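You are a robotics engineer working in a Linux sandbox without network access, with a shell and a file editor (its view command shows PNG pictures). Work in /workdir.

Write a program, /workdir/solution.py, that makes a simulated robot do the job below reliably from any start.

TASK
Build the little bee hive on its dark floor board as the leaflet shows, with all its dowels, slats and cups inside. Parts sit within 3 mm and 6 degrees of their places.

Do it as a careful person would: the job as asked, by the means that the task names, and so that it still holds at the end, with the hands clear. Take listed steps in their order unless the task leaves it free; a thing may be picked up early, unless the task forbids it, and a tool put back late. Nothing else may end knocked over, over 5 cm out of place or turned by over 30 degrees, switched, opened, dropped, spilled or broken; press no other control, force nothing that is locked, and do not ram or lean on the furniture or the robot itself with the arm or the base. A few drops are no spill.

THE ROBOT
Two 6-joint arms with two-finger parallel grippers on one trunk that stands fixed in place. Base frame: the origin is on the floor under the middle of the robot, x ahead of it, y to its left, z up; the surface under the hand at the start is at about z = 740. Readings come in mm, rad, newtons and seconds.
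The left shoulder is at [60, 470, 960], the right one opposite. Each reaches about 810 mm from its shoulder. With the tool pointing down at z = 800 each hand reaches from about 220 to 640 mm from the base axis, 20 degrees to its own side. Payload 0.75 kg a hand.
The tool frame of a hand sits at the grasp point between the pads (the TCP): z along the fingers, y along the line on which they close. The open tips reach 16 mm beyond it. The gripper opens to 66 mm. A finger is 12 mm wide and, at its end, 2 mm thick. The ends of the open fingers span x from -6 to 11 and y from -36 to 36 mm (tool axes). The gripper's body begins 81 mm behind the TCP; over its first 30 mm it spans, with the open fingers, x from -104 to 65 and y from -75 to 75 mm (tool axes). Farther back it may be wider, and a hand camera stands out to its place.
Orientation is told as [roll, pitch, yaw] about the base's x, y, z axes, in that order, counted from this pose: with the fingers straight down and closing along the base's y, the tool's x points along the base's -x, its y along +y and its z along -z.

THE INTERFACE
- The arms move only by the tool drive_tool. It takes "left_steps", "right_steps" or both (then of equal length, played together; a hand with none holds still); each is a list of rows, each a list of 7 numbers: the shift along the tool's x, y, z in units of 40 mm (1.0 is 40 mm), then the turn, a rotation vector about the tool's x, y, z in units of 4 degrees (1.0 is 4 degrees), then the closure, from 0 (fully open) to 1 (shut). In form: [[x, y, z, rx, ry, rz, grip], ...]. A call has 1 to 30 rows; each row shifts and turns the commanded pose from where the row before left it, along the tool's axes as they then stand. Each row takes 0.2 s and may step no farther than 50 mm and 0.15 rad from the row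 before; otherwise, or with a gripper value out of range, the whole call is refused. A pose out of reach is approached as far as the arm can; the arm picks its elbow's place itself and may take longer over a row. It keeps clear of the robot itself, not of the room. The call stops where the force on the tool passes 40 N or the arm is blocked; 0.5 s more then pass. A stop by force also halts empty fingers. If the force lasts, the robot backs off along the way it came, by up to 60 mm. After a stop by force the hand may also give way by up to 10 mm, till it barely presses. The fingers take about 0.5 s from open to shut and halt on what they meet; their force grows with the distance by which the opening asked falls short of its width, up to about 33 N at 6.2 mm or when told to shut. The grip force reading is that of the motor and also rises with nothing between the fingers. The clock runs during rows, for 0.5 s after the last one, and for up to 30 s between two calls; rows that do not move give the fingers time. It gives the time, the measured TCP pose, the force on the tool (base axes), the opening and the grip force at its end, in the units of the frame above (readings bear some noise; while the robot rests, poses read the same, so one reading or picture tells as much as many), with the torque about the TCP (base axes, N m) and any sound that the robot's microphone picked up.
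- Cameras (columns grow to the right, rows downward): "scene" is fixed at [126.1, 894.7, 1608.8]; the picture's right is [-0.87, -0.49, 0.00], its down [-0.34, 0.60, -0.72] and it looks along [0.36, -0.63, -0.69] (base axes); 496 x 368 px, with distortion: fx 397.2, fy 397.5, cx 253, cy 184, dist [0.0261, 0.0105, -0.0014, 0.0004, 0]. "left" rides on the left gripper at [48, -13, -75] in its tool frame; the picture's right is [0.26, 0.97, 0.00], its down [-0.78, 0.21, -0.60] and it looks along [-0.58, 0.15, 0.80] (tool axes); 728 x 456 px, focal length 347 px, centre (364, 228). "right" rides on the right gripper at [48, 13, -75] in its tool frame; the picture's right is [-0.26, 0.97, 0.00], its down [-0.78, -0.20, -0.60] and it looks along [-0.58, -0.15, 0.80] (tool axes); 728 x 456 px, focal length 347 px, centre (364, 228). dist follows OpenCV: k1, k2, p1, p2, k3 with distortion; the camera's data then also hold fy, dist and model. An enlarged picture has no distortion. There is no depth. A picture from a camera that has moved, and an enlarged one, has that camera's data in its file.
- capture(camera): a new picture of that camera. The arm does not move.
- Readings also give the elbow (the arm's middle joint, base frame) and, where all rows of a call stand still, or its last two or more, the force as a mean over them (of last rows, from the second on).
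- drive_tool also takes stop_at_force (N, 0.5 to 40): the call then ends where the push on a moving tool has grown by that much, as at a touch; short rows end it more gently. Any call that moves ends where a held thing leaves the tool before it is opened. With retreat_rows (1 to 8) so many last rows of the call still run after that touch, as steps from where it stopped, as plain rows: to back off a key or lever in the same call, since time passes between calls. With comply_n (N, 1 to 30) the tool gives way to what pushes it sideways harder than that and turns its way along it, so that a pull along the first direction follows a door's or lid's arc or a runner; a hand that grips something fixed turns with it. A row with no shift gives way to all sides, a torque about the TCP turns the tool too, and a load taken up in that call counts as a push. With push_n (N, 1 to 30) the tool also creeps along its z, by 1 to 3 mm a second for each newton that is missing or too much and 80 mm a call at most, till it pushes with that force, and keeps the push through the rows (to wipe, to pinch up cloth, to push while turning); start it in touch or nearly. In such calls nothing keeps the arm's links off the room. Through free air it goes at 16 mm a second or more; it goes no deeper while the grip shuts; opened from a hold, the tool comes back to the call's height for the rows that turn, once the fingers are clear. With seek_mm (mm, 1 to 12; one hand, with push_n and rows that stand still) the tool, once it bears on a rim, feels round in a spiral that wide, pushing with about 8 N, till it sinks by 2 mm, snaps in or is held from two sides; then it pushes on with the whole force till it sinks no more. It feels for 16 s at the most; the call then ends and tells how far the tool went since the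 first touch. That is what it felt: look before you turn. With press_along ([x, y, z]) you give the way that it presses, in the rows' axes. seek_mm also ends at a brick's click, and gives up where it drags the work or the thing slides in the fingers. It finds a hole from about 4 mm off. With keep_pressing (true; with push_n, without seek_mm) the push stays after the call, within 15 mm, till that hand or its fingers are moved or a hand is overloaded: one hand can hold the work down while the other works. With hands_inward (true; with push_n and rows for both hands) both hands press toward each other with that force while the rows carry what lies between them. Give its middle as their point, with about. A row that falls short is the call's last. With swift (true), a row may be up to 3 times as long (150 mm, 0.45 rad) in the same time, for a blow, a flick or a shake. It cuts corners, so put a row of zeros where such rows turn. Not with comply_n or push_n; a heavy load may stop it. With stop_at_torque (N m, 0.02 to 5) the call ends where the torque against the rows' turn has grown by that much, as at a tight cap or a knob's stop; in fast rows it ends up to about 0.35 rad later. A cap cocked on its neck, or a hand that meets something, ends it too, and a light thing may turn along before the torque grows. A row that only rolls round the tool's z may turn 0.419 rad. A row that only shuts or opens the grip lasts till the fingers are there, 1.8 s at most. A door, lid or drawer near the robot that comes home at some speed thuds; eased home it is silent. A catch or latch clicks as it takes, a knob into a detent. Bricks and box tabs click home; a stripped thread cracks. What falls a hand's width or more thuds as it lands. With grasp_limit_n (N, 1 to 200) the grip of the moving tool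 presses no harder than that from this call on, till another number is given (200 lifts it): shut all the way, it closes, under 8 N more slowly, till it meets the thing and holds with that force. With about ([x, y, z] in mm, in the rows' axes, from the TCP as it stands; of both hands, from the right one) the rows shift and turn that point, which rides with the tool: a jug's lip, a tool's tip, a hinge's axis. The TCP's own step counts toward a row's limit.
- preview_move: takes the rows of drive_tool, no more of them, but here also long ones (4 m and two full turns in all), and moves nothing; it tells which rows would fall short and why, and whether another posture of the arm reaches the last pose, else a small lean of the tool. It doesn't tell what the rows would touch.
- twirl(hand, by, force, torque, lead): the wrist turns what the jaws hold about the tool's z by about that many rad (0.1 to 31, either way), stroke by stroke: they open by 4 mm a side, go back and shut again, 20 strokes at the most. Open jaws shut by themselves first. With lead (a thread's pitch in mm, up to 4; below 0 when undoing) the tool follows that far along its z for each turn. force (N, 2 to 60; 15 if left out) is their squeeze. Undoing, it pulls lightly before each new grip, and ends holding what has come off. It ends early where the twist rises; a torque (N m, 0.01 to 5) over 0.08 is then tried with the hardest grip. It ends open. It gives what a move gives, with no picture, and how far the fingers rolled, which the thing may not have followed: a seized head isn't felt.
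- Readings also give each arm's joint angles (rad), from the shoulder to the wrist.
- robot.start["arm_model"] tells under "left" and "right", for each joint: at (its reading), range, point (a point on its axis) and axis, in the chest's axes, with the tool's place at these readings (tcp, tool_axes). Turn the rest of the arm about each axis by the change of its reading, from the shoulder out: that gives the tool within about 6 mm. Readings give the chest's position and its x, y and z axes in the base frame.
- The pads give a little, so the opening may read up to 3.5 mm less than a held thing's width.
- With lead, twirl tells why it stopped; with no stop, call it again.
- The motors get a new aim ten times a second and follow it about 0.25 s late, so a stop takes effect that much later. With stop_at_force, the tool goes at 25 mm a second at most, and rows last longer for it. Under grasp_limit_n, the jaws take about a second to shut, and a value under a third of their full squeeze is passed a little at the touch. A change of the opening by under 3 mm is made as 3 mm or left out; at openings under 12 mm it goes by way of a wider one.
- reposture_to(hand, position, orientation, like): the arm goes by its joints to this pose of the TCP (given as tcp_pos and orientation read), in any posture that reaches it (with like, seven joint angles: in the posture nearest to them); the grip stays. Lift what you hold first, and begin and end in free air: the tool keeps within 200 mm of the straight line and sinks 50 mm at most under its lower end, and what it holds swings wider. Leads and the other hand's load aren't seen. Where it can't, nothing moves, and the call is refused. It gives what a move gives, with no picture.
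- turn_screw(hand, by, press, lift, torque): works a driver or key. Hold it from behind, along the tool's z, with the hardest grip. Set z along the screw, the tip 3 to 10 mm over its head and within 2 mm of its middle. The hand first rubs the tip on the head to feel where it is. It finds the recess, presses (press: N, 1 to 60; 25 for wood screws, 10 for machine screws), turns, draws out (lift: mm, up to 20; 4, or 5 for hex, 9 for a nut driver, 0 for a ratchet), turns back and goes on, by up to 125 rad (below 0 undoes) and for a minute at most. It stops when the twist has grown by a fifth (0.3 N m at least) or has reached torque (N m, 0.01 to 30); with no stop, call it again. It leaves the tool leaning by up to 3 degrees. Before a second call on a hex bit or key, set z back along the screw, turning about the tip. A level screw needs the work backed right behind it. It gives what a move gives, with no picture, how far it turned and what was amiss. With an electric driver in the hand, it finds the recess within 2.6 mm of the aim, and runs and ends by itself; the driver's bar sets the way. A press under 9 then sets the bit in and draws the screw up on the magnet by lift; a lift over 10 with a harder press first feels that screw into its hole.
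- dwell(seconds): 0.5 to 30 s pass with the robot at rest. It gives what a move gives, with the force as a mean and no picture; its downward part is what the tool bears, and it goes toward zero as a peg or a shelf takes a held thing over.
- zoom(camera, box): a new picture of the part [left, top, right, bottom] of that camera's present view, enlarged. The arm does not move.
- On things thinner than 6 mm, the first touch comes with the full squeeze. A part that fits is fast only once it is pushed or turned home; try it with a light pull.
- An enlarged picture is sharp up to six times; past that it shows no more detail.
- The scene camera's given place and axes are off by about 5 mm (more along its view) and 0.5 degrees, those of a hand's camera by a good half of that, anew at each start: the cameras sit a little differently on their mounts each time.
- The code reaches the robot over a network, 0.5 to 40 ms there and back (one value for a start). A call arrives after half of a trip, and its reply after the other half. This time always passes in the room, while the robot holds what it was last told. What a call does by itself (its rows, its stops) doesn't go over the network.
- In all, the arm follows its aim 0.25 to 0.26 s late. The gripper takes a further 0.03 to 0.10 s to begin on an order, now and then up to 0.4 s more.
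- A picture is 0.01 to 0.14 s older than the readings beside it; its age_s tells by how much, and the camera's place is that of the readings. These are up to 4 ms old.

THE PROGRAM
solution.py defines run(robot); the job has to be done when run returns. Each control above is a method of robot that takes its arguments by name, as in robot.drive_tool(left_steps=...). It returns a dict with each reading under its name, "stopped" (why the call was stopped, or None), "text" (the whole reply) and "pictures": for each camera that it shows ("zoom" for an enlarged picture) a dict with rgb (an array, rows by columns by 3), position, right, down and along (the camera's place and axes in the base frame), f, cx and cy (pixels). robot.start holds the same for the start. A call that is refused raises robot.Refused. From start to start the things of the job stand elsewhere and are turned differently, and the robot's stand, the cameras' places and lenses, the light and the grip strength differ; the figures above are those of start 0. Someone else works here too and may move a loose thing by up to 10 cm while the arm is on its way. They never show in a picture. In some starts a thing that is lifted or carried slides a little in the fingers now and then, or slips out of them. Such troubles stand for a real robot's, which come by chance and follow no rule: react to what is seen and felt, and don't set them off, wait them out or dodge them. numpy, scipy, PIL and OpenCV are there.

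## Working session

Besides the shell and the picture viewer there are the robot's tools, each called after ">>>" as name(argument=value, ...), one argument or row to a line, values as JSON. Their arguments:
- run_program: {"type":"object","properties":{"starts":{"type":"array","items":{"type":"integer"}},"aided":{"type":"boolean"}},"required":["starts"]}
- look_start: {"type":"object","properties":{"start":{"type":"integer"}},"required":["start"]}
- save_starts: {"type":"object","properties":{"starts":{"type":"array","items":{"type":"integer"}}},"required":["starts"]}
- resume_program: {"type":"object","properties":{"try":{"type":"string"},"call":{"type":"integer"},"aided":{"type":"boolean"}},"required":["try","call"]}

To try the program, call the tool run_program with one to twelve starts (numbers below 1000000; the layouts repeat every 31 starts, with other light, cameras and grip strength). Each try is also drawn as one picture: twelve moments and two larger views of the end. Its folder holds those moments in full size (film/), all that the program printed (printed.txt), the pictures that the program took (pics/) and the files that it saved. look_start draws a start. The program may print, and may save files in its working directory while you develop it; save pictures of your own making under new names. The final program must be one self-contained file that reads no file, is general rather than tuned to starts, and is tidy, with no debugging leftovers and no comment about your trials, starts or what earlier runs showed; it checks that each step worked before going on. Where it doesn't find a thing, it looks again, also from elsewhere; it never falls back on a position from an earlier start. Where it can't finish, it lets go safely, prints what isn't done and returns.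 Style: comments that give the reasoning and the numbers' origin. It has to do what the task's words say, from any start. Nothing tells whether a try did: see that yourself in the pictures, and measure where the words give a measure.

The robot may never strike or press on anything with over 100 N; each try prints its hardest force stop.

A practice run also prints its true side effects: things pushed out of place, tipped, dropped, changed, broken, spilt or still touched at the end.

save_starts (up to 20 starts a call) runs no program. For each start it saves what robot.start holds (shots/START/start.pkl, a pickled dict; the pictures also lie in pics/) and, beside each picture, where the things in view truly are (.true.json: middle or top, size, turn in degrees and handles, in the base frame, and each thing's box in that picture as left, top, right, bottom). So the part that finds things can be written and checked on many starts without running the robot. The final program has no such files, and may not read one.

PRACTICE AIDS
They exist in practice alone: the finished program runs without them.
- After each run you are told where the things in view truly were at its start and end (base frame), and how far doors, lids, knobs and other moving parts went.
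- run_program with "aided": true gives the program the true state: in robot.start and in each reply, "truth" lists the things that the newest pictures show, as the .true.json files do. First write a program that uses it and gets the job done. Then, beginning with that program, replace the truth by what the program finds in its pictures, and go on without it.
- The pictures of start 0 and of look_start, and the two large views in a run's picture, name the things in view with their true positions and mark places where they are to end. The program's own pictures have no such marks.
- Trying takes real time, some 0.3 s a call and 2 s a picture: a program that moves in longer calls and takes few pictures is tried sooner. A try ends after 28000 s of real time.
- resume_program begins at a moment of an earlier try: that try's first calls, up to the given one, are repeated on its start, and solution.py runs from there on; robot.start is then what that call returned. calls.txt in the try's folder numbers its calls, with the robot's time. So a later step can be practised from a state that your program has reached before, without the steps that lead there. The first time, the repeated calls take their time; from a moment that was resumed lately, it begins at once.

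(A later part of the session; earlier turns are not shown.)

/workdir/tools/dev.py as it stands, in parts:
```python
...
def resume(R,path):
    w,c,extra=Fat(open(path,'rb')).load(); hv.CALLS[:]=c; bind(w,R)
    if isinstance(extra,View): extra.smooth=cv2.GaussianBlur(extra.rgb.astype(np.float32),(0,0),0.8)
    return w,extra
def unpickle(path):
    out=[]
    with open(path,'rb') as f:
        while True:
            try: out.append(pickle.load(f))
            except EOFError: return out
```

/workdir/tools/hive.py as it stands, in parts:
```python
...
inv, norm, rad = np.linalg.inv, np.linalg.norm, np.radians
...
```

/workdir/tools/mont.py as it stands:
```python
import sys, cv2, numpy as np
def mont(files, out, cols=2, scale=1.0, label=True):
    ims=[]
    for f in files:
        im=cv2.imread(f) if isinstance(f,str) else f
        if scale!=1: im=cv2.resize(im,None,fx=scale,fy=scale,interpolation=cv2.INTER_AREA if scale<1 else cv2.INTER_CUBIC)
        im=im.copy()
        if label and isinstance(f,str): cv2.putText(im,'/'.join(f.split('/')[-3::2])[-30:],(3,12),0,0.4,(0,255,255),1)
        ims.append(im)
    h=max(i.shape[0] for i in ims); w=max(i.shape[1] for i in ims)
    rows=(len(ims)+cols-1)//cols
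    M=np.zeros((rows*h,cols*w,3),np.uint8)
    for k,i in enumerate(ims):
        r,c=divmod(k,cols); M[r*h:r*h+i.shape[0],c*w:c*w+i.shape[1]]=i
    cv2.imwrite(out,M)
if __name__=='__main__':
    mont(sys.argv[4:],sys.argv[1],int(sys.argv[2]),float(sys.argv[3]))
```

```bash
cd /workdir; grep -cE "TROUBLE" runs/036_start*/log.txt; grep -E "TROUBLE|REPLY|FOUND|RETRY" runs/036_start*/log.txt | sed 's/runs.036_start//; s/.log.txt//' | cut -c1-170 | head -90
```

```text
runs/036_start127/log.txt:2
runs/036_start20/log.txt:1
runs/036_start21/log.txt:1
runs/036_start22/log.txt:1
runs/036_start23/log.txt:1
runs/036_start24/log.txt:1
runs/036_start25/log.txt:4
runs/036_start26/log.txt:0
runs/036_start27/log.txt:1
runs/036_start28/log.txt:0
runs/036_start29/log.txt:0
runs/036_start30/log.txt:0
127:314    REPLY stopped in row 7 (left hand): the held thing left the tool; the commanded pose is now the measured one left joints allow a turn about the tool's z of: [0
127:314 TROUBLE the left arm was stopped: stopped in row 7 (left hand): the held thing left the tool; the commanded pose is now the measured one
127:392 TROUBLE something isn't where it was
127:408    REPLY None left hand out of reach, approached as far as the arm can: row 7 (row 7: the arm would meet the robot's body; short by 4.0 mm and 0.052 rad) | left j
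127:472   RETRY True 0.53 0.56
20:531 TROUBLE the cup isn't between the fingers
20:541 FOUND cup [-11.4  75.1  -0.1  -0.0  -0.0 131.7] [307.4  38.9 740.0] lean 0.0
21:182 TROUBLE something isn't where it was
21:190 FOUND bung [-7.8 55.8 -0.2 -0.0  0.0 19.2] [391.6 217.6 740.0] lean 0.0
22:76   RETRY False 0.50 0.81
22:86 TROUBLE the fingers don't get down round the dowel
23:420   RETRY False 0.10 0.24
23:420 TROUBLE something isn't where it was
23:423   RETRY True 0.54 0.56
23:427   RETRY False 0.17 0.37
23:427 FOUND brood [-17.5 -51.0   0.0  -0.2   0.1  -0.5] [478.9 499.8 740.0] lean 0.1
24:244   RETRY True 0.33 0.77
24:327 TROUBLE the slat doesn't go in
24:330   RETRY True 0.22 0.77
24:342 FOUND slat [  0.1   0.2  -0.0   0.0   0.0 180.0] [319.6 180.6 740.0] lean 0.0
25:156 TROUBLE something isn't where it was
25:408 TROUBLE the brood doesn't go in
25:421 FOUND brood [-0.6 -0.4 -0.0  0.0  0.0 -0.0] [508.8 224.8 740.0] lean 0.1
25:423   RETRY True 0.43 0.71
25:618   RETRY False 0.55 0.54
25:618 TROUBLE something isn't where it was
25:621   RETRY False 0.53 0.54
25:624 FOUND brood [ 0.8 -4.0  4.4 -4.9 -0.3  2.0] [495.9   9.4 832.5] lean 1.7
25:684 TROUBLE the brood doesn't go in
25:696 FOUND brood [-0.4  0.5  0.0  0.1  0.0 -0.1] [570.7 212.3 739.9] lean 0.0
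25:725   RETRY True 0.46 0.53
27:842   RETRY False 0.15 0.27
27:842 TROUBLE the lid isn't between the fingers
27:846   RETRY False 0.11 0.26
27:849   RETRY False 0.34 0.46
27:849 FOUND lid [-41.7 -31.1   0.2  -0.2   0.4 176.8] [ 649.8 -396.4  740.0] lean 0.1
28:478   RETRY True 0.30 0.79
29:485   RETRY True 0.52 0.55
30:187   RETRY False 0.51 0.82
```

```bash
cd /workdir && grep -E "LEG|TROUBLE|as left|as seated|home|MISFIT|NUDGE" runs/036_start25/log.txt | cut -c1-170 | head -110
```

```text
70 LEG dowel right True tilt 10 [331.1  15.5 740.0] [451.0 -58.5 756.7]
88  home [-1.2 -0.1  0.4  0.1 -0.4  0.2] F [-0.8 -0.6  8.0] h 0.4
94  as left 0.84 [ 0.0  0.1  0.0  0.6 -3.0  0.0] F [0.5 0.6 1.7] h 0.3
94  as seated 0.80 [-0.2  0.0 -0.1  0.2 -1.4 -0.0] F [0.5 0.6 1.7] h 0.0
94 LEG dowel left True tilt 10 [429.7 312.3 740.0] [453.0  81.5 756.6]
121  home [-1.2 -0.2  1.0  0.0 -1.0  0.0] F [-1.6  1.2  8.2] h 1.1
127  as left 0.75 [ 0.5 -0.1 -0.4 -4.3  7.0 -0.1] F [-2.6  6.5  1.4] h 0.3
127  as seated 0.74 [ 0.2 -0.4 -0.1  0.8 -0.7  0.0] F [-2.6  6.5  1.4] h -0.0
127 LEG nest left True tilt 20 [567.6 240.3 740.0] [496.5  10.3 770.0]
146  home [-0.8  0.9  0.6 -0.1 -0.2  0.1] F [ 0.9 -0.5  4.5] h 1.0
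154  as left 0.86 [-0.8  0.8 -0.1 -0.1 -0.0 -0.1] F [ 1.2 -4.6 -0.7] h 0.1
154  as seated 0.86 [-0.7  0.7 -0.0 -0.1 -0.0 -0.0] F [ 1.2 -4.6 -0.7] h 0.1
154 LEG plate left True tilt 10 [344.4  75.2 740.0] [413.3  12.4 791.0]
156 TROUBLE something isn't where it was
159 LEG plate left True tilt 10 [344.6  75.1 740.0] [413.8  12.6 790.9]
181  home [-0.2 -0.7 19.6 -0.6 -0.0  0.3] F [-3.3  4.5  6.2] h 19.8
187  as left 0.82 [-1.0 -0.5  0.8 -0.9 -1.6  0.4] F [-0.2 -1.2  1.1] h 1.2
187  as seated 0.81 [-0.6 -0.5  0.4 -0.7 -1.5  0.4] F [-0.2 -1.2  1.1] h 0.7
187 LEG slat right True tilt 41 [ 384.1 -162.7  752.0] [497.4  47.6 821.1]
212  home [ 1.1 -0.2 -0.5 -0.3 -0.6 -0.0] F [-2.7 -4.8  5.7] h 0.2
218  as left 0.69 [ 0.6  1.9  9.7 -7.8 -2.6 -0.9] F [1.4 1.6 1.8] h 13.7
218  as seated 0.00 [-0.0  0.0  0.0 -0.0  0.0 -0.0] F [1.4 1.6 1.8] h 0.0
221  as left 0.00 [-0.0  0.0  0.0  0.0 -0.0 -0.0] F [2.1 0.9 1.6] h 0.0
221  as seated 0.73 [-0.0  1.3 -0.1 -0.0 -0.0 -0.2] F [2.1 0.9 1.6] h -0.0
221 LEG slat right True tilt 35 [ 386.4 -204.2  751.9] [495.8  10.6 821.2]
243  home [ 0.5 -0.2 -0.7  0.2 -0.7  0.2] F [-2.6 -5.6  3.1] h 0.1
249  as left 0.78 [ 0.2  1.8  0.5  0.7 -0.2 -2.2] F [0.3 0.7 1.5] h 0.9
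249  as seated 0.80 [ 0.0  1.0  0.4  0.0  0.0 -0.1] F [0.3 0.7 1.5] h 0.5
249 LEG slat right True tilt 20 [ 388.4 -246.4  751.8] [494.7 -27.5 821.3]
272  home [-1.0  0.3  1.7 -0.5  1.0 -0.1] F [-0.6  0.6  5.2] h 2.9
278  as left 0.99 [-0.0 -0.4  0.5  1.7  0.2 -0.0] F [1.4 0.6 1.0] h 0.9
278  as seated 0.95 [-0.0  0.0  0.1  0.0  0.0 -0.2] F [1.4 0.6 1.0] h 0.2
278 LEG dowel left True tilt 28 [349.3 485.6 740.0] [448.7 -60.6 817.0]
298  home [-0.3  0.7  0.3  0.1  0.3  0.2] F [-2.1  2.0  5.8] h 0.4
304  as left 0.82 [-0.3  0.1 -0.0 -0.4 -2.0  0.0] F [ 1.1 -0.7  1.4] h 0.1
304  as seated 0.83 [-0.3  0.1 -0.1 -0.3 -1.0  0.0] F [ 1.1 -0.7  1.4] h -0.0
304 LEG dowel left True tilt 10 [448.2 254.4 740.0] [453.8  79.9 816.9]
328  home [-0.1 -0.3  0.5  0.3  0.4  0.4] F [-3.2  2.3  6.7] h 0.6
334  as left 0.75 [ 0.4  0.2  0.7 -0.5  2.6 -0.0] F [ 1.7 -2.0  0.1] h 0.9
334  as seated 0.73 [ 0.7  0.2  0.4 -0.6  1.7  0.0] F [ 1.7 -2.0  0.1] h 0.5
347 MISFIT [-0.2  0.1 -1.1]
347 LEG brood left True tilt 10 [503.8 503.8 739.9] [496.5  10.2 830.3]
368  home [ 1.1  0.3  4.1 -0.3  0.7  0.1] F [ 0.4 -0.1 10.6] h 5.5
379  home [-0.0  0.0  4.3  0.1  0.6  0.1] F [ 1.7  0.2 10.4] h 5.3
387  home [-1.1  0.1  4.4  0.1  0.6 -0.2] F [-3.6  4.8  5.1] h 5.5
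399  home [ 0.7  0.1  4.2 -0.6  0.2 -0.0] F [-1.4  1.0  8.9] h 5.4
407  home [ 0.3  0.5  5.0 -1.3  0.4  0.1] F [ 1.0 -1.3  9.9] h 7.3
408 TROUBLE the brood doesn't go in
421 LEG brood left True tilt 10 [508.8 224.8 740.0] [496.2  10.5 830.3]
442  home [-2.4 -0.5 11.6  0.1  5.9 -0.2] F [-0.4 -0.2 14.3] h 20.0
450  home [ 1.3  0.6  4.6 -0.4  0.7  0.1] F [-2.6  0.0 10.1] h 6.1
459  home [-1.2 -0.8 10.8  0.1  5.6 -0.2] F [ 0.5 -0.2 11.6] h 18.7
467  home [-1.9 -0.6  4.7 -0.4  0.1 -0.4] F [-1.1  0.7 10.1] h 5.4
477  home [-0.4 -0.9  3.6  0.2 -0.0 -0.3] F [-1.2  0.5  6.6] h 3.9
483  as left 0.90 [ 1.3 -1.0  2.2  1.8 -0.1  0.3] F [ 2.0 -4.7 -0.9] h 4.8
483  as seated 0.00 [ 0.0  0.0 -0.0 -0.0 -0.0  0.0] F [ 2.0 -4.7 -0.9] h -0.0
486  as left 0.92 [-0.1  0.4  1.9  2.0  0.1  0.1] F [ 0.7 -0.6  1.0] h 4.8
486  as seated 0.00 [ 0.0  0.0 -0.0  0.0 -0.0  0.0] F [ 0.7 -0.6  1.0] h -0.0
486 LEG brood right True tilt 20 [496.9  10.4 832.2] [497.0  10.0 830.3]
508  home [-0.3  0.5  3.9 -0.0 -0.0  0.2] F [2.5 1.2 8.6] h 4.0
514  as left 0.86 [0.3 1.0 2.8 1.8 0.1 0.6] F [6.4 4.3 1.2] h 5.4
514  as seated 0.83 [0.3 1.3 1.5 0.9 0.1 0.6] F [6.4 4.3 1.2] h 2.9
517  as left 0.87 [0.3 1.1 2.6 1.8 0.1 0.1] F [0.9 0.6 1.2] h 5.2
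517  as seated 0.59 [ 0.2  0.6  0.1  0.1 -0.3  0.1] F [0.9 0.6 1.2] h 0.6
517 LEG brood left True tilt 10 [497.5  11.8 832.9] [497.1  10.7 830.3]
539  home [0.3 0.6 3.7 1.2 0.1 0.1] F [0.1 0.5 5.4] h 5.4
547  home [0.4 1.1 3.6 1.8 0.1 0.1] F [ 1.8 -3.0  9.6] h 6.2
557  home [0.2 0.8 4.1 0.4 0.1 0.2] F [-0.6  0.5  4.9] h 4.7
565  as left 0.90 [-0.1 -0.7  2.1  1.8  0.1  0.8] F [ 0.4 -1.1  1.8] h 4.8
565  as seated 0.00 [-0.0  0.0  0.0 -0.0  0.0 -0.0] F [ 0.4 -1.1  1.8] h 0.0
568  as left 0.85 [-0.1 -0.5  2.4  1.8  0.2  0.6] F [ 0.4 -0.9  0.9] h 5.1
568  as seated 0.59 [-0.2 -1.2  0.3 -0.1 -0.0  0.3] F [ 0.4 -0.9  0.9] h 0.4
568 LEG brood left True tilt 10 [497.0   9.9 832.7] [497.2  10.3 830.3]
586  home [-0.1  0.1  4.6  0.1  1.1  0.0] F [-3.2  2.2  5.9] h 6.2
596  home [ 0.9 -0.6  3.9  0.4  0.7 -0.0] F [ 0.0  0.3 11.1] h 5.4
604  home [ 1.3  1.5  3.7 -0.1  0.3 -0.0] F [-0.1 -0.7 10.5] h 4.3
613  as left 0.80 [-0.8 -1.2  2.6  1.7  0.1  0.4] F [ 2.4 -2.8 -1.4] h 5.2
613  as seated 0.76 [-0.4 -1.4  1.4  0.6  0.1 -0.1] F [ 2.4 -2.8 -1.4] h 2.5
616  as left 0.83 [-1.7  2.8 -2.3  6.9  0.6 -1.4] F [ 1.2 -1.0  1.9] h 8.3
616  as seated 0.00 [0.0 0.0 0.0 0.0 0.0 0.0] F [ 1.2 -1.0  1.9] h 0.0
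616 LEG brood left True tilt 20 [495.6  13.5 828.0] [497.2  10.7 830.3]
618 TROUBLE something isn't where it was
624 LEG brood left True tilt 20 [495.9   9.4 832.5] [497.1  10.6 830.3]
643  home [-0.7  2.1  3.3  1.5 -0.0  0.4] F [-0.2  1.3  3.4] h 5.4
655  home [ 3.0 -0.8 12.4 -3.6 -0.6  0.6] F [-0.4  4.2 14.9] h 18.2
663  home [-1.1  2.3  3.5  1.0  0.1 -0.1] F [-2.0  1.7  5.5] h 5.0
674  home [ 1.4 -0.5  9.0  5.5 -0.2 -0.3] F [-0.6  2.3  8.2] h 17.0
683  home [ 1.3  0.7  3.7  0.9 -0.1  0.1] F [-0.9  1.3  5.2] h 5.1
684 TROUBLE the brood doesn't go in
696 LEG brood left True tilt -10 [570.7 212.3 739.9] [497.1  10.1 830.3]
716  home [-0.1 -0.4  2.3  1.3  0.1 -0.1] F [ 1.4 -1.2  9.3] h 4.3
722  as left 0.90 [-0.8  1.1  2.4  1.8 -0.0  0.4] F [ 2.6 -5.5  0.2] h 4.9
722  as seated 0.85 [-0.3  0.8  1.2  0.7  0.0 -0.1] F [ 2.6 -5.5  0.2] h 2.3
725  as left 0.89 [-0.7  1.7  2.2  1.8  0.1  0.6] F [ 0.8 -0.3  1.5] h 4.8
725  as seated 0.00 [ 0.0  0.0  0.0  0.0  0.0 -0.0] F [ 0.8 -0.3  1.5] h 0.0
725 LEG brood right True tilt 28 [496.4  12.2 832.4] [497.1  10.5 830.3]
745  home [-0.9  0.6  4.0  0.1  0.0 -0.0] F [ 0.0 -1.1  4.9] h 4.2
753  as left 0.91 [-0.4 -0.2  2.3  1.7  0.0 -0.2] F [3.1 7.9 0.1] h 4.7
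753  as seated 0.00 [0.0 0.0 0.0 0.0 0.0 0.0] F [3.1 7.9 0.1] h 0.0
756  as left 0.91 [-0.9 -0.4  2.4  1.7  0.2  0.1] F [0.2 0.3 2.5] h 5.1
756  as seated 0.88 [-0.7  0.0  1.3  0.9  0.2  0.0] F [0.2 0.3 2.5] h 2.7
756 LEG dowel left True tilt 28 [362.1 399.1 740.0] [448.9 -58.5 867.3]
775  home [ 0.6 -0.9 -0.3 -0.8 -0.5 -0.0] F [ 2.9 -2.9  8.1] h -0.3
781  as left 0.92 [ 0.3 -0.2  0.0 -1.5 -0.2  0.0] F [ 0.9 -0.6  1.3] h 0.1
781  as seated 0.90 [ 0.2  0.0 -0.0 -0.7 -0.1  0.0] F [ 0.9 -0.6  1.3] h 0.0
781 LEG dowel left True tilt 10 [276.7 126.8 740.0] [454.0  80.9 870.0]
801  home [-0.6 -0.3 -0.0  0.4 -0.7  0.2] F [0.4 0.1 5.6] h 0.1
807  as left 0.76 [-0.5 -0.1  0.3  1.5  7.4 -0.0] F [ 0.6 -0.9  0.6] h 1.0
807  as seated 0.75 [ 0.0 -0.2  0.1  0.3 -0.4  0.0] F [ 0.6 -0.9  0.6] h 0.1
807 LEG honey right True tilt 20 [ 560.2 -199.7  740.1] [497.1   9.3 882.3]
```

```bash
cd /workdir && awk '$1>=196 && $1<=222' runs/036_start25/log.txt | cut -c1-170 | head -60; ls runs/036_start25/see | awk -F. '$1>=200 && $1<=350' | tr '\n' ' '; cat tools/pics.py; python3 tools/pics.py 036_start25 3 0.9 205-249
```

```text
196  gap 10.8 [ 0.3 -0.5  0.5  0.2  0.1 -0.4]
198   see pick ne96/32 li113/34 ho79/51 fl94/97 sl83/132 sl78/123 sl82/103 re84/112 cu85/57
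198    slid [-0.5 -0.3  0.5 -0.8 -0.5 -0.2]
198 CHECKPOINT picked t=279 cpu=27
199 travel right 19 [-0.2 -0.2 -0.3  0.5 -0.2 -0.0]
200   see run ne85/212 ho91/59 sl78/101
200    slid [-0.1 -0.1  0.1 -0.2 -0.0  0.4]
200  ways [ 36.0  30.0  -9.2 -13.6]
203   see attempt ne84/211 sl84/101
203    slid [ 0.0 -0.1  0.0 -0.2  0.0  0.3]
203  rim [ 1.6 -2.3 -3.6 -0.1  0.2 -0.3] F [-1.6 -1.3  1.6] h 15.0
204  rim [ 0.9  0.1 -1.0  0.1  0.2  0.1] F [-1.6 -2.0  1.2] h 17.6
205    move [ 4.3  3.7 10.2 10.0 -1.8 -0.1] F [1.0 2.5 0.4] h 13.4
206    move [ 2.3 -0.9  8.1  9.8 -1.5  0.8] F [5.1 9.1 0.1] h 11.0
207    move [-0.6 -1.1  6.7 10.0 -1.7  1.0] F [ 5.3  8.6 -1.3] h 9.9
208    move [ 0.1 -4.6  7.1  9.8 -2.2 -1.0] F [-0.2 -3.7  0.0] h 10.7
209    move [-0.0 -3.6  6.0  9.9 -2.1 -0.4] F [ 5.3  8.4 -1.1] h 9.6
209  swept [-0.0 -3.6  6.0  9.9 -2.1 -0.4] F [ 5.3  8.4 -1.1] h 9.6
210  in [ 0.4 -1.6  1.9 -0.3  0.1 -0.4] F [ -2.9 -10.0   0.7] h 2.1
212   see attempt ne89/338 ho78/22 sl90/51
212    slid [ 0.0 -0.1  0.1 -0.2 -0.5  0.0]
212  home [ 1.1 -0.2 -0.5 -0.3 -0.6 -0.0] F [-2.7 -4.8  5.7] h 0.2
217 travel right 18 [1.0 1.0 0.5 0.0 0.0 0.2]
218   see check ne83/325 tr45/8
218   refit slat 69/126
218  as left 0.69 [ 0.6  1.9  9.7 -7.8 -2.6 -0.9] F [1.4 1.6 1.8] h 13.7
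218   refit slat 32/100
218  as seated 0.00 [-0.0  0.0  0.0 -0.0  0.0 -0.0] F [1.4 1.6 1.8] h 0.0
220 travel right 19 [-1.3  2.1 -1.3 -0.1 -0.2  0.1]
221   see check ne79/587 ho85/63 fl83/17 pl80/235
221   refit slat 49/48
221  as left 0.00 [-0.0  0.0  0.0  0.0 -0.0 -0.0] F [2.1 0.9 1.6] h 0.0
221   refit slat 73/19
221  as seated 0.73 [-0.0  1.3 -0.1 -0.0 -0.0 -0.2] F [2.1 0.9 1.6] h -0.0
221 CHECKPOINT step 4 t=314 cpu=28
221 LEG slat right True tilt 35 [ 386.4 -204.2  751.9] [495.8  10.6 821.2]
222 travel right 12 [-1.3 -0.7  0.2 -0.1 -0.1  0.1]
0200.jpg 0203.jpg 0212.jpg 0218.jpg 0221.jpg 0223.jpg 0227.jpg 0230.jpg 0232.jpg 0235.jpg 0243.jpg 0249.jpg 0251.jpg 0255.jpg 0258.jpg 0261.jpg 0264.jpg 0272.jpg 0278.jpg 0281.jpg 0285.jpg 0288.jpg 0291.jpg 0294.jpg 0298.jpg 0304.jpg 0307.jpg 0311.jpg 0314.jpg 0317.jpg 0320.jpg 0328.jpg 0334.jpg 0337.jpg 0340.jpg 0344.jpg 0347.jpg import sys,glob; sys.path.insert(0,'/workdir/tools')
from mont import *
run=sys.argv[1]; cols=int(sys.argv[2]); scale=float(sys.argv[3]); fs=[]
for a in sys.argv[4:]:
    r,a=a.split(':') if ':' in a else (run,a)
    lo,hi=(a.split('-')+[a])[:2]
    fs+=[f for f in sorted(glob.glob('/workdir/runs/%s/see/*.jpg'%r)) if int(lo)<=int(f[-8:-4])<=int(hi)]
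mont(fs,'/workdir/view/a.png',cols,scale,False); print([f[-8:-4] for f in fs])
['0212', '0218', '0221', '0223', '0227', '0230', '0232', '0235', '0243', '0249']
```

View /workdir/view/a.png

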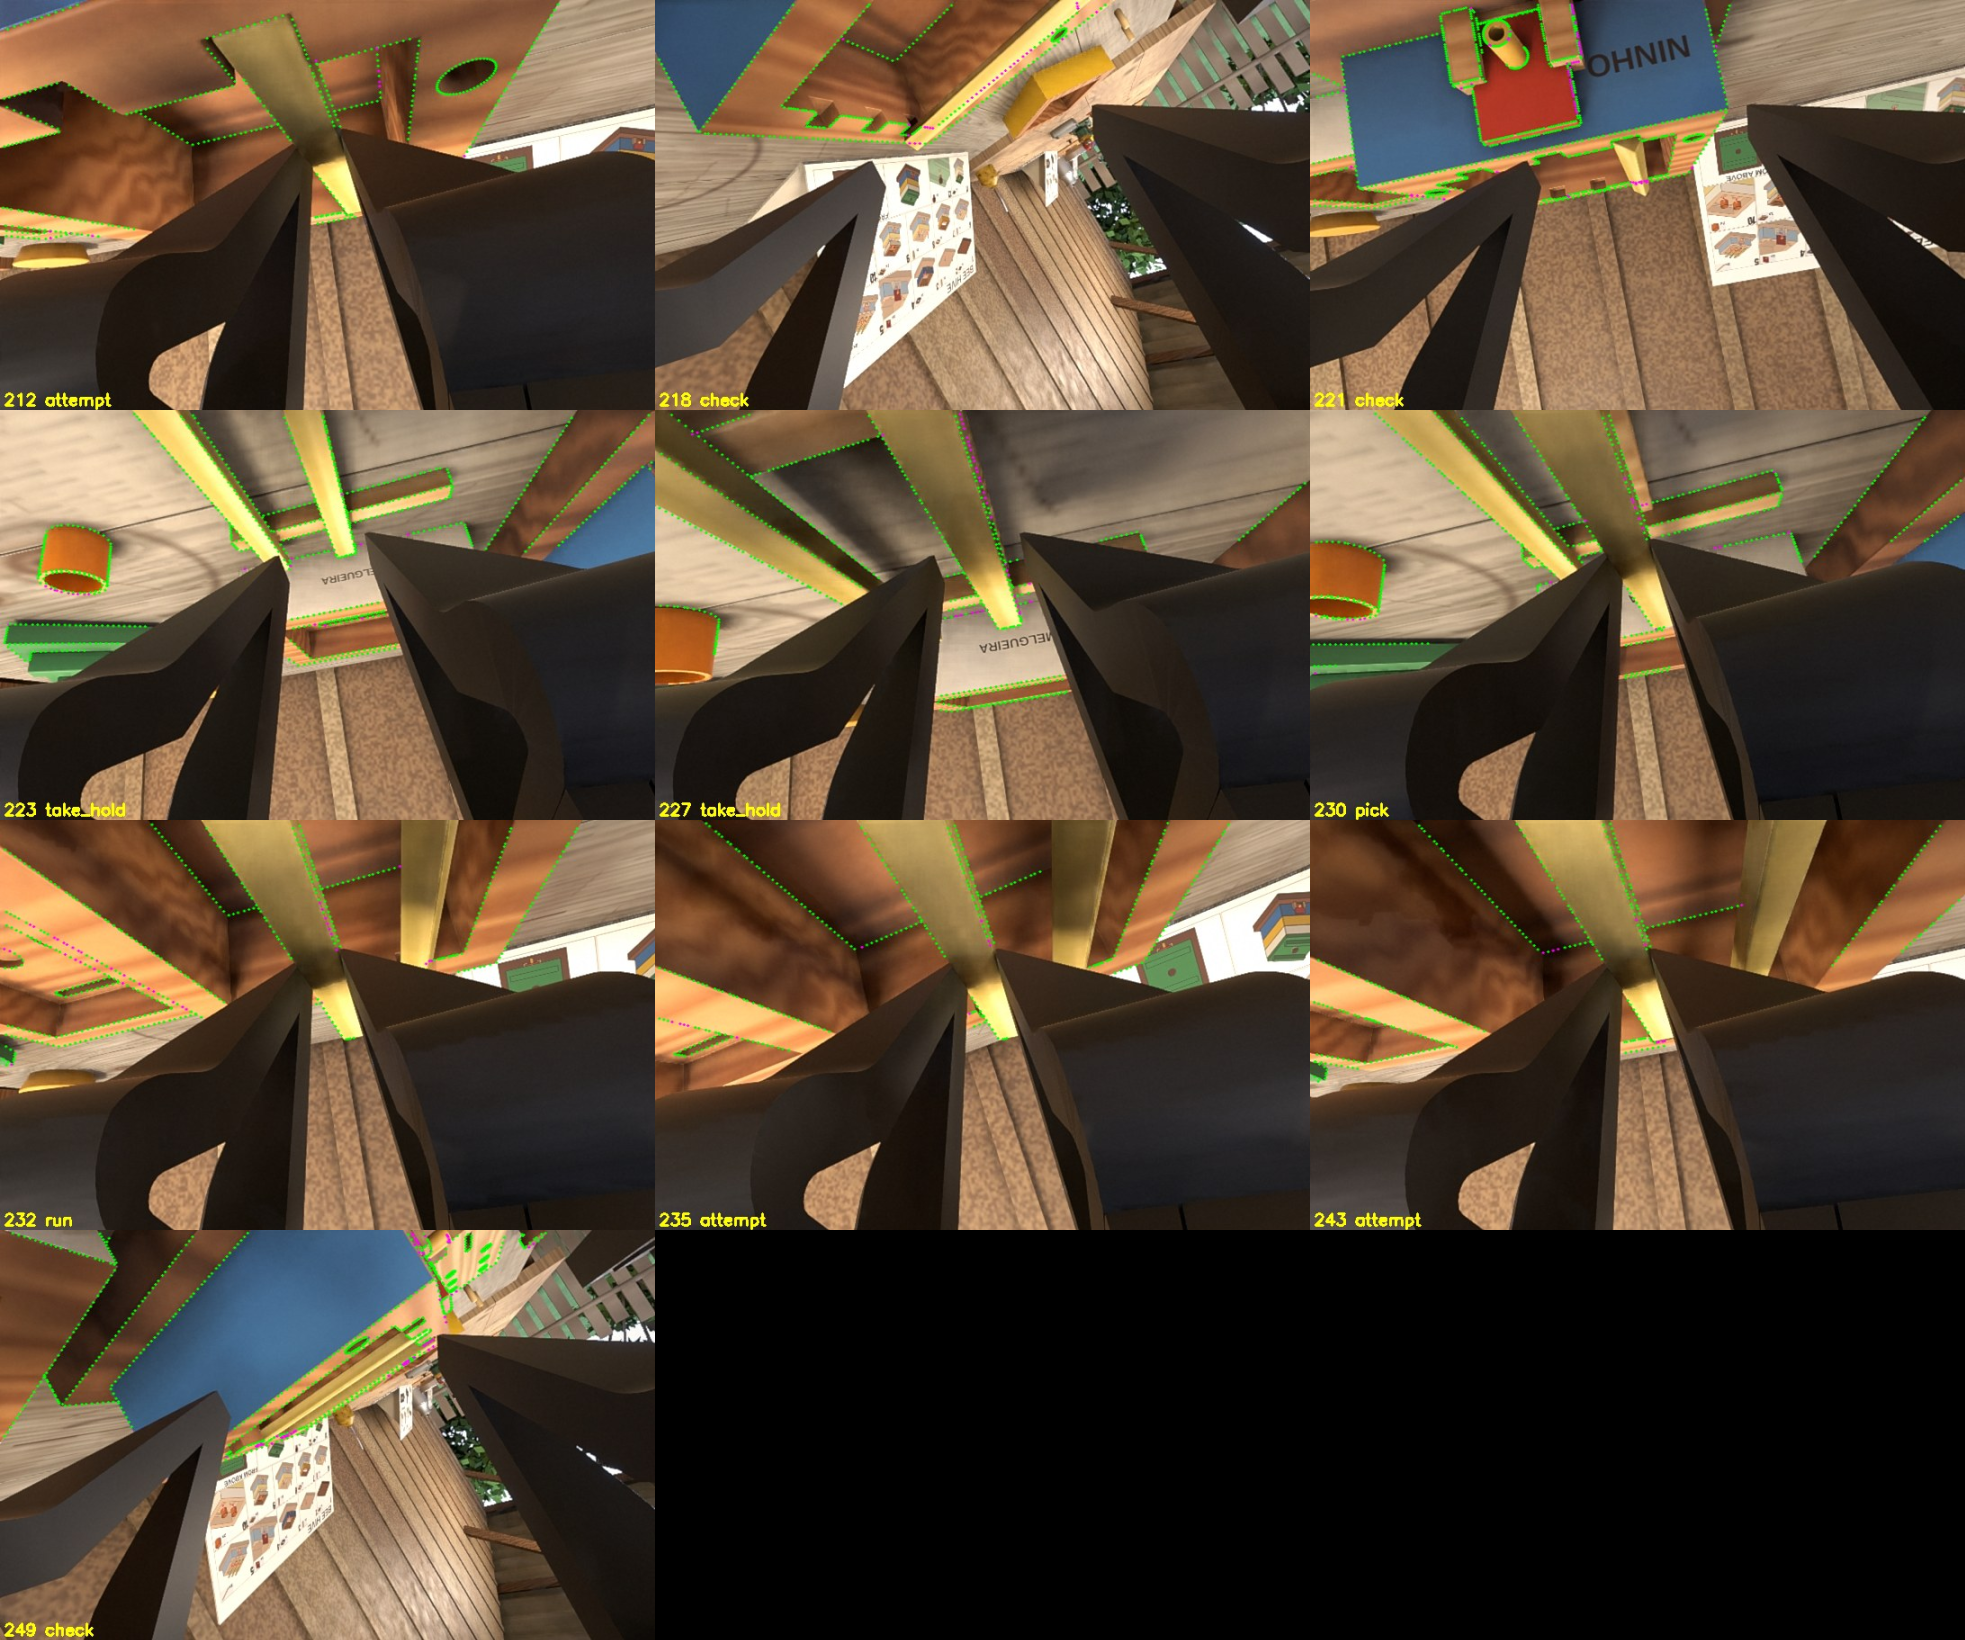

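```bash
cd /workdir && python3 - <<'EOF'
import sys; sys.path.insert(0,'/workdir/tools')
from dev import *
for c,n,k,r in unpickle('runs/036_start25/replies.pkl'):
    if 208<=c<=217 and n=='drive_tool':
        rows=np.array(k.get('right_steps',k.get('left_steps')))
        print(c,len(rows),'sum',(rows[:,:3].sum(0)*40),(rows[:,3:6].sum(0)*4),'grip %.2f'%rows[-1,6],'|',np.array(r['right_tcp_pos']),np.degrees(r['right_orientation']),np.array(r['right_wrist_force']),r['right_finger_gap'],r['clock'])
import glob
print(sorted(os.listdir('runs/036_start25/ck'))[:12])
EOF
python3 - <<'EOF'
import sys; sys.path.insert(0,'/workdir/tools')
import cv2, numpy as np
from dev import *
ims=[]
for n,box in ((218,(230,0,560,200)),(221,(280,100,480,230)),(278,(0,0,728,456)),(347,(0,0,728,456))):
    w,v=resume(None,'/workdir/runs/036_start25/ck/v%04d.pkl'%n)
    im=v.rgb[box[1]:box[3],box[0]:box[2],::-1]; ims.append(cv2.resize(im,(900,560),interpolation=cv2.INTER_CUBIC))
cv2.imwrite('/workdir/view/a.png',np.vstack([np.hstack(ims[:2]),np.hstack(ims[2:])]))
EOF
```

```text
208 4 sum [ 1.1 -8.7 12.4] [ 3.2 -0.7  1.8] grip 1.00 | [469.4  48.8 845.1] [ 16.1 -38.9 -14.6] [-0.2 -3.7  0.0] 10.8 293.3
209 2 sum [-8.9  2.9 -6.3] [-1.6  0.2 -0.6] grip 1.00 | [469.4  49.4 844.1] [ 16.3 -38.9 -14.1] [ 5.3  8.4 -1.1] 10.8 294.3
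210 14 sum [11.8  6.0  7.7] [ 7.4  2.2 -7.8] grip 1.00 | [470.8  56.2 840.3] [  2.9 -38.2  -4.6] [ -2.9 -10.0   0.7] 10.8 297.7
211 3 sum [ 7.4 -3.0  8.7] [ 0.6  0.1 -0.0] grip 1.00 | [471.2  56.6 838.0] [  2.8 -38.4  -4.2] [-2.7 -4.8  5.7] 10.8 298.8
213 1 sum [-16.1   1.8 -10.2] [-0.8 -1.2  0.5] grip 1.00 | [472.8  59.1 850.8] [  3.8 -38.8  -5.0] [-3.9 -9.5  0.5] 10.8 300.0
214 1 sum [0.0 0.0 0.0] [0.0 0.0 0.0] grip 0.61 | [473.5  59.5 851.6] [  3.9 -39.0  -5.0] [-3.2 -5.8  1.8] 25.8 300.9
215 1 sum [-23.1   6.8 -23.7] [-1.6 -1.1  1.2] grip 0.61 | [477.4  65.0 900.6] [  8.1 -40.6  -7.8] [ -6.8 -11.7   3.4] 25.8 301.8
216 1 sum [0.0 0.0 0.0] [0.0 0.0 0.0] grip 0.00 | [475.9  63.6 880.4] [  6.4 -39.8  -6.4] [-4.3 -6.6 -0.4] 65.7 302.7
217 22 sum [  56.6 -108.8 -107.0] [-49.8   1.0 -54.3] grip 0.00 | [505.3 -61.6 909.5] [ 34.8 -50.7  42.2] [1.4 1.6 1.8] 65.7 307.7
['0070.pkl', '0079.pkl', '0094.pkl', '0106.pkl', '0127.pkl', '0136.pkl', '0154.pkl', '0168.pkl', '0187.pkl', '0198.pkl', '0221.pkl', '0230.pkl']
```

View /workdir/view/a.png

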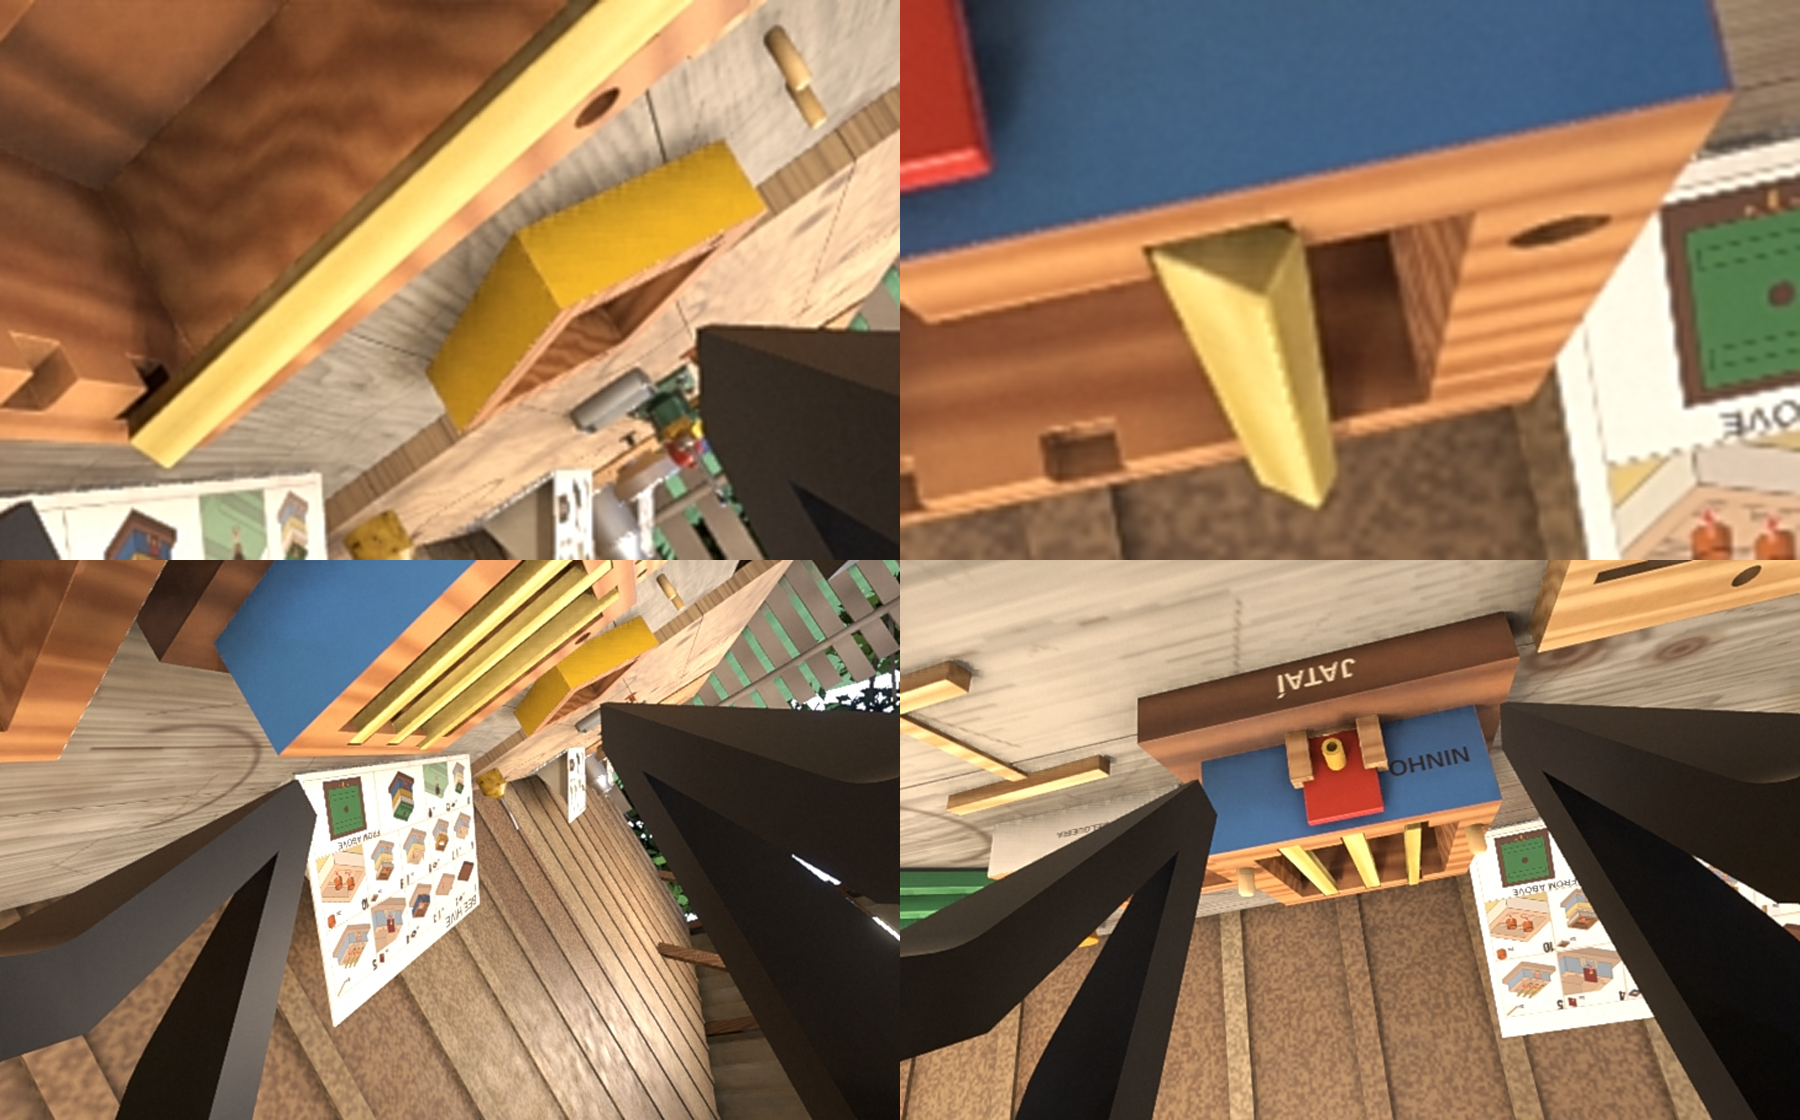

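```bash
cd /workdir && cat > /tmp/rel.py <<'EOF'
import sys,glob; sys.path.insert(0,'/workdir/tools')
from dev import *
rows=[]
for d in sorted(glob.glob('runs/'+sys.argv[1]+'_start*')):
    R=[x for x in unpickle(d+'/replies.pkl') if x[1]=='drive_tool']; M={m['call']:m for m in unpickle(d+'/moves.pkl')}
    kinds={}; 
    for l in open(d+'/log.txt'):
        w=l.split()
        if len(w)>4 and w[1]=='LEG': kinds[int(w[0])]=w[2]+('' if w[4]=='True' else '-')
    for i in range(1,len(R)-3):
        c,n,k,r=R[i]; h='left' if 'left_steps' in k else 'right'; m=M.get(c)
        if m is None or m['way'].any() or len(m['path'])!=1: continue
        p=[np.array(R[j][3][h+'_tcp_pos']) for j in range(i-1,i+4)]
        st=np.array(k[h+'_steps']); kind=kinds[max(x for x in kinds if x<=c)]
        rows.append((d[-2:],c,kind,norm(st[:,:3].sum(0))*40,p[1]-p[0],p[2]-p[1],p[3]-p[2],m['q']))
for kind in sorted({r[2] for r in rows}):
    a=np.array([np.r_[r[3],r[4][2],norm(r[4][:2]),r[5][2],norm(r[5][:2]),norm(r[6][:2])] for r in rows if r[2]==kind])
    print('%-7s'%kind,len(a),'median',np.median(a,0),'90%',np.percentile(a,90,axis=0),'max',a.max(0))
print('step, ease dz, ease dxy, open dz, open dxy, rise dxy')
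for r in sorted(rows,key=lambda r:-r[4][2])[:14]: print(*r[:3],'%.0f'%r[3],*r[4:7],np.round(r[7],2).tolist())
EOF
python3 /tmp/rel.py '03[36]'
```

```text
brood   31 median [8.1 0.0 0.3 0.2 0.6 0.6] 90% [12.2  0.5  0.9  1.5  1.3  1.1] max [14.6  0.9  1.3  4.4  2.1  1.9]
brood-  2 median [ 11.7   0.2   0.4   0.1   0.5 573.1] 90% [ 12.1   0.5   0.6   0.2   0.6 643.4] max [ 12.2   0.6   0.6   0.2   0.6 661.0]
bung    22 median [16.1  0.1  0.2  0.1  0.3  0.6] 90% [18.0  0.5  0.6  1.0  1.0  1.1] max [20.3  1.8  0.9  1.1  1.7  1.4]
cup     54 median [14.9  0.1  0.2  0.1  0.6  0.9] 90% [ 17.2   1.7   0.6 302.8 650.3  11.4] max [ 18.5   9.5   1.1 309.9 681.0  75.0]
cup-    28 median [13.9  0.1  0.2  0.1  0.5  0.8] 90% [ 14.8   0.2   0.7   0.2   0.9 665.1] max [ 15.5   0.8   1.0   0.4   1.5 692.7]
dowel   143 median [14.4  0.1  0.2  0.1  0.5  0.6] 90% [17.7  0.5  0.6  0.4  1.2  1.3] max [20.2  5.1  1.0  2.1  1.8  2.3]
dowel-  1 median [ 15.3   0.0   0.1   0.0   0.2 672.2] 90% [ 15.3   0.0   0.1   0.0   0.2 672.2] max [ 15.3   0.0   0.1   0.0   0.2 672.2]
honey   24 median [7.3 0.0 0.2 0.1 0.6 0.6] 90% [14.6  0.2  1.0  0.9  1.5  1.6] max [15.6  1.8  1.0  1.9  2.4  1.7]
honey-  11 median [11.1  0.0  0.1  0.1  0.4  0.7] 90% [12.7  0.1  0.3  0.3  0.7  1.7] max [ 16.8   0.5   0.3   0.4   0.7 681.3]
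lid     22 median [13.5  0.1  0.1  0.4  0.7  0.5] 90% [16.5  1.3  1.0  2.5  1.2  0.9] max [17.3  3.4  1.4  3.1  2.3  1.2]
lid-    3 median [9.6 0.0 0.3 0.0 0.8 0.8] 90% [13.6  0.0  0.3  0.1  0.8  1.1] max [14.6  0.0  0.4  0.1  0.8  1.1]
nest    24 median [11.4  0.0  0.2  0.1  0.4  0.6] 90% [14.4  0.1  0.5  0.4  1.0  1.6] max [17.0  0.6  1.0  2.0  1.2  1.9]
nest-   1 median [ 5.2  0.0  0.1 -0.1  0.5 59.0] 90% [ 5.2  0.0  0.1 -0.1  0.5 59.0] max [ 5.2  0.0  0.1 -0.1  0.5 59.0]
plate   24 median [14.5  0.1  0.1  0.2  0.6  0.8] 90% [17.0  2.4  0.4  0.4  1.6  1.4] max [17.6  4.7  0.6  1.4  2.6  2.2]
slat    74 median [15.6  0.1  0.3  0.1  0.5  0.8] 90% [18.6  1.6  0.7  0.9  1.1  1.5] max [19.4 12.8  3.0  5.0  2.5  6.7]
slat-   33 median [12.4  0.2  0.4  0.1  0.6  1.0] 90% [14.0  0.8  0.9  0.3  1.1  2.0] max [15.4  1.8  1.3  1.4  1.6  2.2]
step, ease dz, ease dxy, open dz, open dxy, rise dxy
25 213 slat 19 [ 1.6  2.5 12.8] [0.7 0.4 0.8] [ 3.9  5.5 49.0] [1.07, 1.19, 0.42, -0.62, 1.22, 1.26]
25 861 cup 18 [0.8 0.3 9.5] [0.4 1.6 0.8] [-0.5  0.5 33.6] [0.87, 0.87, 0.72, 0.02, 1.02, 0.14]
33 619 cup 14 [-0.1 -0.1  5.2] [0.1 0.0 0.3] [ 0.9 -1.0 11.7] [0.68, 0.77, 0.86, 0.1, 1.44, -0.9]
34 431 dowel 19 [ 0.2 -0.4  5.1] [ 1.0 -0.8  2.1] [-0.4 -1.0  0.4] [0.85, 0.85, 0.86, 0.14, 0.79, -0.25]
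65 171 plate 16 [ 0.1 -0.5  4.7] [ 2.1 -1.5  1.4] [ 1.1 -0.7 19.0] [0.81, 0.97, 0.69, 0.11, 1.31, -0.73]
35 338 slat 15 [0.4 0.4 3.9] [-0.4  0.0 -5.1] [ 0.4  0.0 20.1] [0.8, 1.02, 0.66, -0.3, 1.24, -2.29]
36 347 slat 19 [0.7 0.4 3.6] [0.0 1.0 2.1] [ 0.8  1.6 14.9] [1.1, 1.05, 0.74, -0.77, 1.08, 1.26]
33 775 lid 17 [-1.1 -0.8  3.4] [1.1 2.0 2.9] [ 0.4 -0.2  7.3] [0.86, 0.92, 0.66, 0.66, 0.89, -0.97]
28 548 cup 17 [ 0.9 -0.6  3.3] [ 1.0 -1.0  0.8] [ 0.8  0.7 24.8] [0.62, 0.82, 0.83, 0.37, 1.12, -0.79]
35 174 plate 14 [0.5 0.3 3.2] [0.3 0.4 0.8] [ 1.8  1.3 13.1] [0.8, 0.93, 0.8, 0.09, 1.27, 2.31]
27 184 plate 17 [ 0.0 -0.3  3.0] [ 1.5 -0.9  0.3] [ 0.6 -0.7 23.0] [0.82, 0.95, 0.74, 0.1, 1.28, -0.72]
22 521 cup 15 [0.3 0.3 3.0] [ 1.1 -0.8  0.4] [ 1.7 -0.2 18.7] [0.65, 0.75, 0.97, 0.4, 1.18, -1.12]
22 264 slat 16 [0.7 1.0 2.9] [0.8 1.3 1.2] [ 0.2  1.4 14.8] [0.96, 1.1, 0.59, -0.49, 1.2, 1.15]
28 254 slat 16 [ 0.2 -0.5  2.8] [-0.3  1.0  1.2] [-0.4 -0.3 15.9] [0.78, 0.98, 0.74, -0.29, 1.14, 0.88]
```

```bash
cd /workdir && awk '$1>=300' runs/036_start127/log.txt | grep -vE "  see|travel|refit|slid|move|rim|near" | cut -c1-150 | head -70; grep -h "PARTS" runs/036_start127/log.txt; grep "LEG dowel" runs/036_start127/log.txt
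```

```text
302  as left 0.78 [ 0.0  3.0 -1.0  2.2 -0.1 -0.2] F [0.9 0.2 1.2] h -0.6
302  as seated 0.71 [-0.0  0.8  0.0  0.0  0.0 -0.0] F [0.9 0.2 1.2] h 0.0
302 CHECKPOINT step 6 t=438 cpu=37
302 LEG dowel left True tilt 35 [357.8 338.6 740.0] [505.0 -52.5 817.1]
310  down [ 1.0  0.2 -0.2 -0.0  0.0  5.0] [-2.2 -0.4  1.4]
311  gap 8.5 [ 1.6 -0.4 -0.1 -0.3 -0.2  5.1]
313 CHECKPOINT picked t=459 cpu=38
314    REPLY stopped in row 7 (left hand): the held thing left the tool; the commanded pose is now the measured one left joints allow a turn about the
314 TROUBLE the left arm was stopped: stopped in row 7 (left hand): the held thing left the tool; the commanded pose is now the measured one
323 score 0.7
323 confirm dowel [465.0 409.0 784.0] [465.0 409.0 784.0] 0.32 5
323 score 0.6
323 confirm dowel [490.0 472.0 786.0] [490.0 472.0 786.0] 0.28 -5
323 score 0.5
323 confirm dowel [503.0 505.0 786.0] [503.0 505.0 786.0] 0.39 -8
326 score 0.5
326 confirm dowel [319.0 337.0 761.0] [319.0 337.0 761.0] 0.2 7
326 score 0.5
326 confirm dowel [468.0 417.0 786.0] [468.0 417.0 786.0] 0.24 -5
326 score 0.4
326 confirm dowel [332.0 256.0 761.0] [332.0 256.0 761.0] 0.24 6
329 score 0.9
329 confirm dowel [524.0 555.0 784.0] [524.0 555.0 784.0] 0.34 -4
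329 score 0.7
329 confirm dowel [513.0 529.0 786.0] [513.0 529.0 786.0] 0.34 0
329 score 0.6
329 confirm dowel [331.0 253.0 761.0] [329.0 258.0 760.0] 0.57 -5
329 score 0.6
329 confirm dowel [482.0 454.0 786.0] [482.0 454.0 786.0] 0.31 8
333 score 1.7
333 confirm dowel [615.0 347.0 784.0] [614.0 349.0 782.0] 0.39 6
336 score 1.2
336 confirm dowel [466.0 414.0 786.0] [466.0 414.0 786.0] 0.3 7
336 score 0.8
336 confirm dowel [500.0 499.0 786.0] [500.0 499.0 786.0] 0.33 1
336 score 0.8
336 confirm dowel [490.0 473.0 786.0] [490.0 473.0 786.0] 0.33 -6
336 score 0.7
336 confirm dowel [477.0 444.0 786.0] [477.0 444.0 786.0] 0.29 6
340 score 1.5
340 confirm dowel [614.0 347.0 784.0] [614.0 347.0 784.0] 0.38 -7
340 score 1.1
340 confirm dowel [466.0 413.0 786.0] [466.0 413.0 786.0] 0.28 0
340 score 0.6
340 confirm dowel [508.0 517.0 786.0] [511.0 522.0 790.0] 0.37 0
340 score 0.6
340 confirm dowel [481.0 451.0 786.0] [481.0 451.0 786.0] 0.29 -3
390 score 3.3
390 confirm dowel [414.0 341.0 740.0] [415.0 345.0 740.0] 0.48 0
390 score 3.1
390 confirm dowel [414.0 356.0 740.0] [414.0 356.0 740.0] 0.36 0
390 score 2.1
390 confirm dowel [317.0 344.0 740.0] [319.0 341.0 740.0] 0.42 0
390 score 2.0
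390 confirm dowel [303.0 339.0 740.0] [303.0 339.0 740.0] 0.44 0
390 LEG dowel left True tilt 35 [426.0 423.0 739.9] [505.1 -52.8 817.1]
392 TROUBLE something isn't where it was
408    REPLY None left hand out of reach, approached as far as the arm can: row 7 (row 7: the arm would meet the robot's body; short by 4.0 mm and 0.0
411 score 0.5
411 confirm dowel [430.0 418.0 762.0] [430.0 418.0 762.0] 0.25 8
411 score 0.8
411 confirm dowel [521.0 552.0 785.0] [521.0 552.0 785.0] 0.24 -9
414 score 0.6
414 confirm dowel [517.0 549.0 784.0] [517.0 549.0 784.0] 0.26 -3
465 score 3.2
465 confirm dowel [413.0 361.0 740.0] [413.0 361.0 740.0] 0.28 0
465 score 3.1
465 confirm dowel [413.0 345.0 740.0] [413.0 345.0 740.0] 0.33 0
465 score 1.8
465 confirm dowel [ 414.0 -199.0  740.0] [ 414.0 -199.0  740.0] 0.39 0
70 PARTS nest lid brood honey floor tray leaflet slat slat slat rest plate cup cup bung dowel dowel dowel dowel dowel dowel
70 LEG dowel right True tilt 20 [313.6 -76.7 740.0] [507.7 -50.8 756.8]
98 LEG dowel left True tilt 10 [414.7  96.9 740.0] [506.9  89.1 756.8]
302 LEG dowel left True tilt 35 [357.8 338.6 740.0] [505.0 -52.5 817.1]
390 LEG dowel left True tilt 35 [426.0 423.0 739.9] [505.1 -52.8 817.1]
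465 LEG dowel left True tilt 35 [425.9 423.1 739.9] [505.1 -52.6 817.1]
490 LEG dowel left True tilt 10 [337.3 260.5 740.0] [507.1  87.7 816.9]
```

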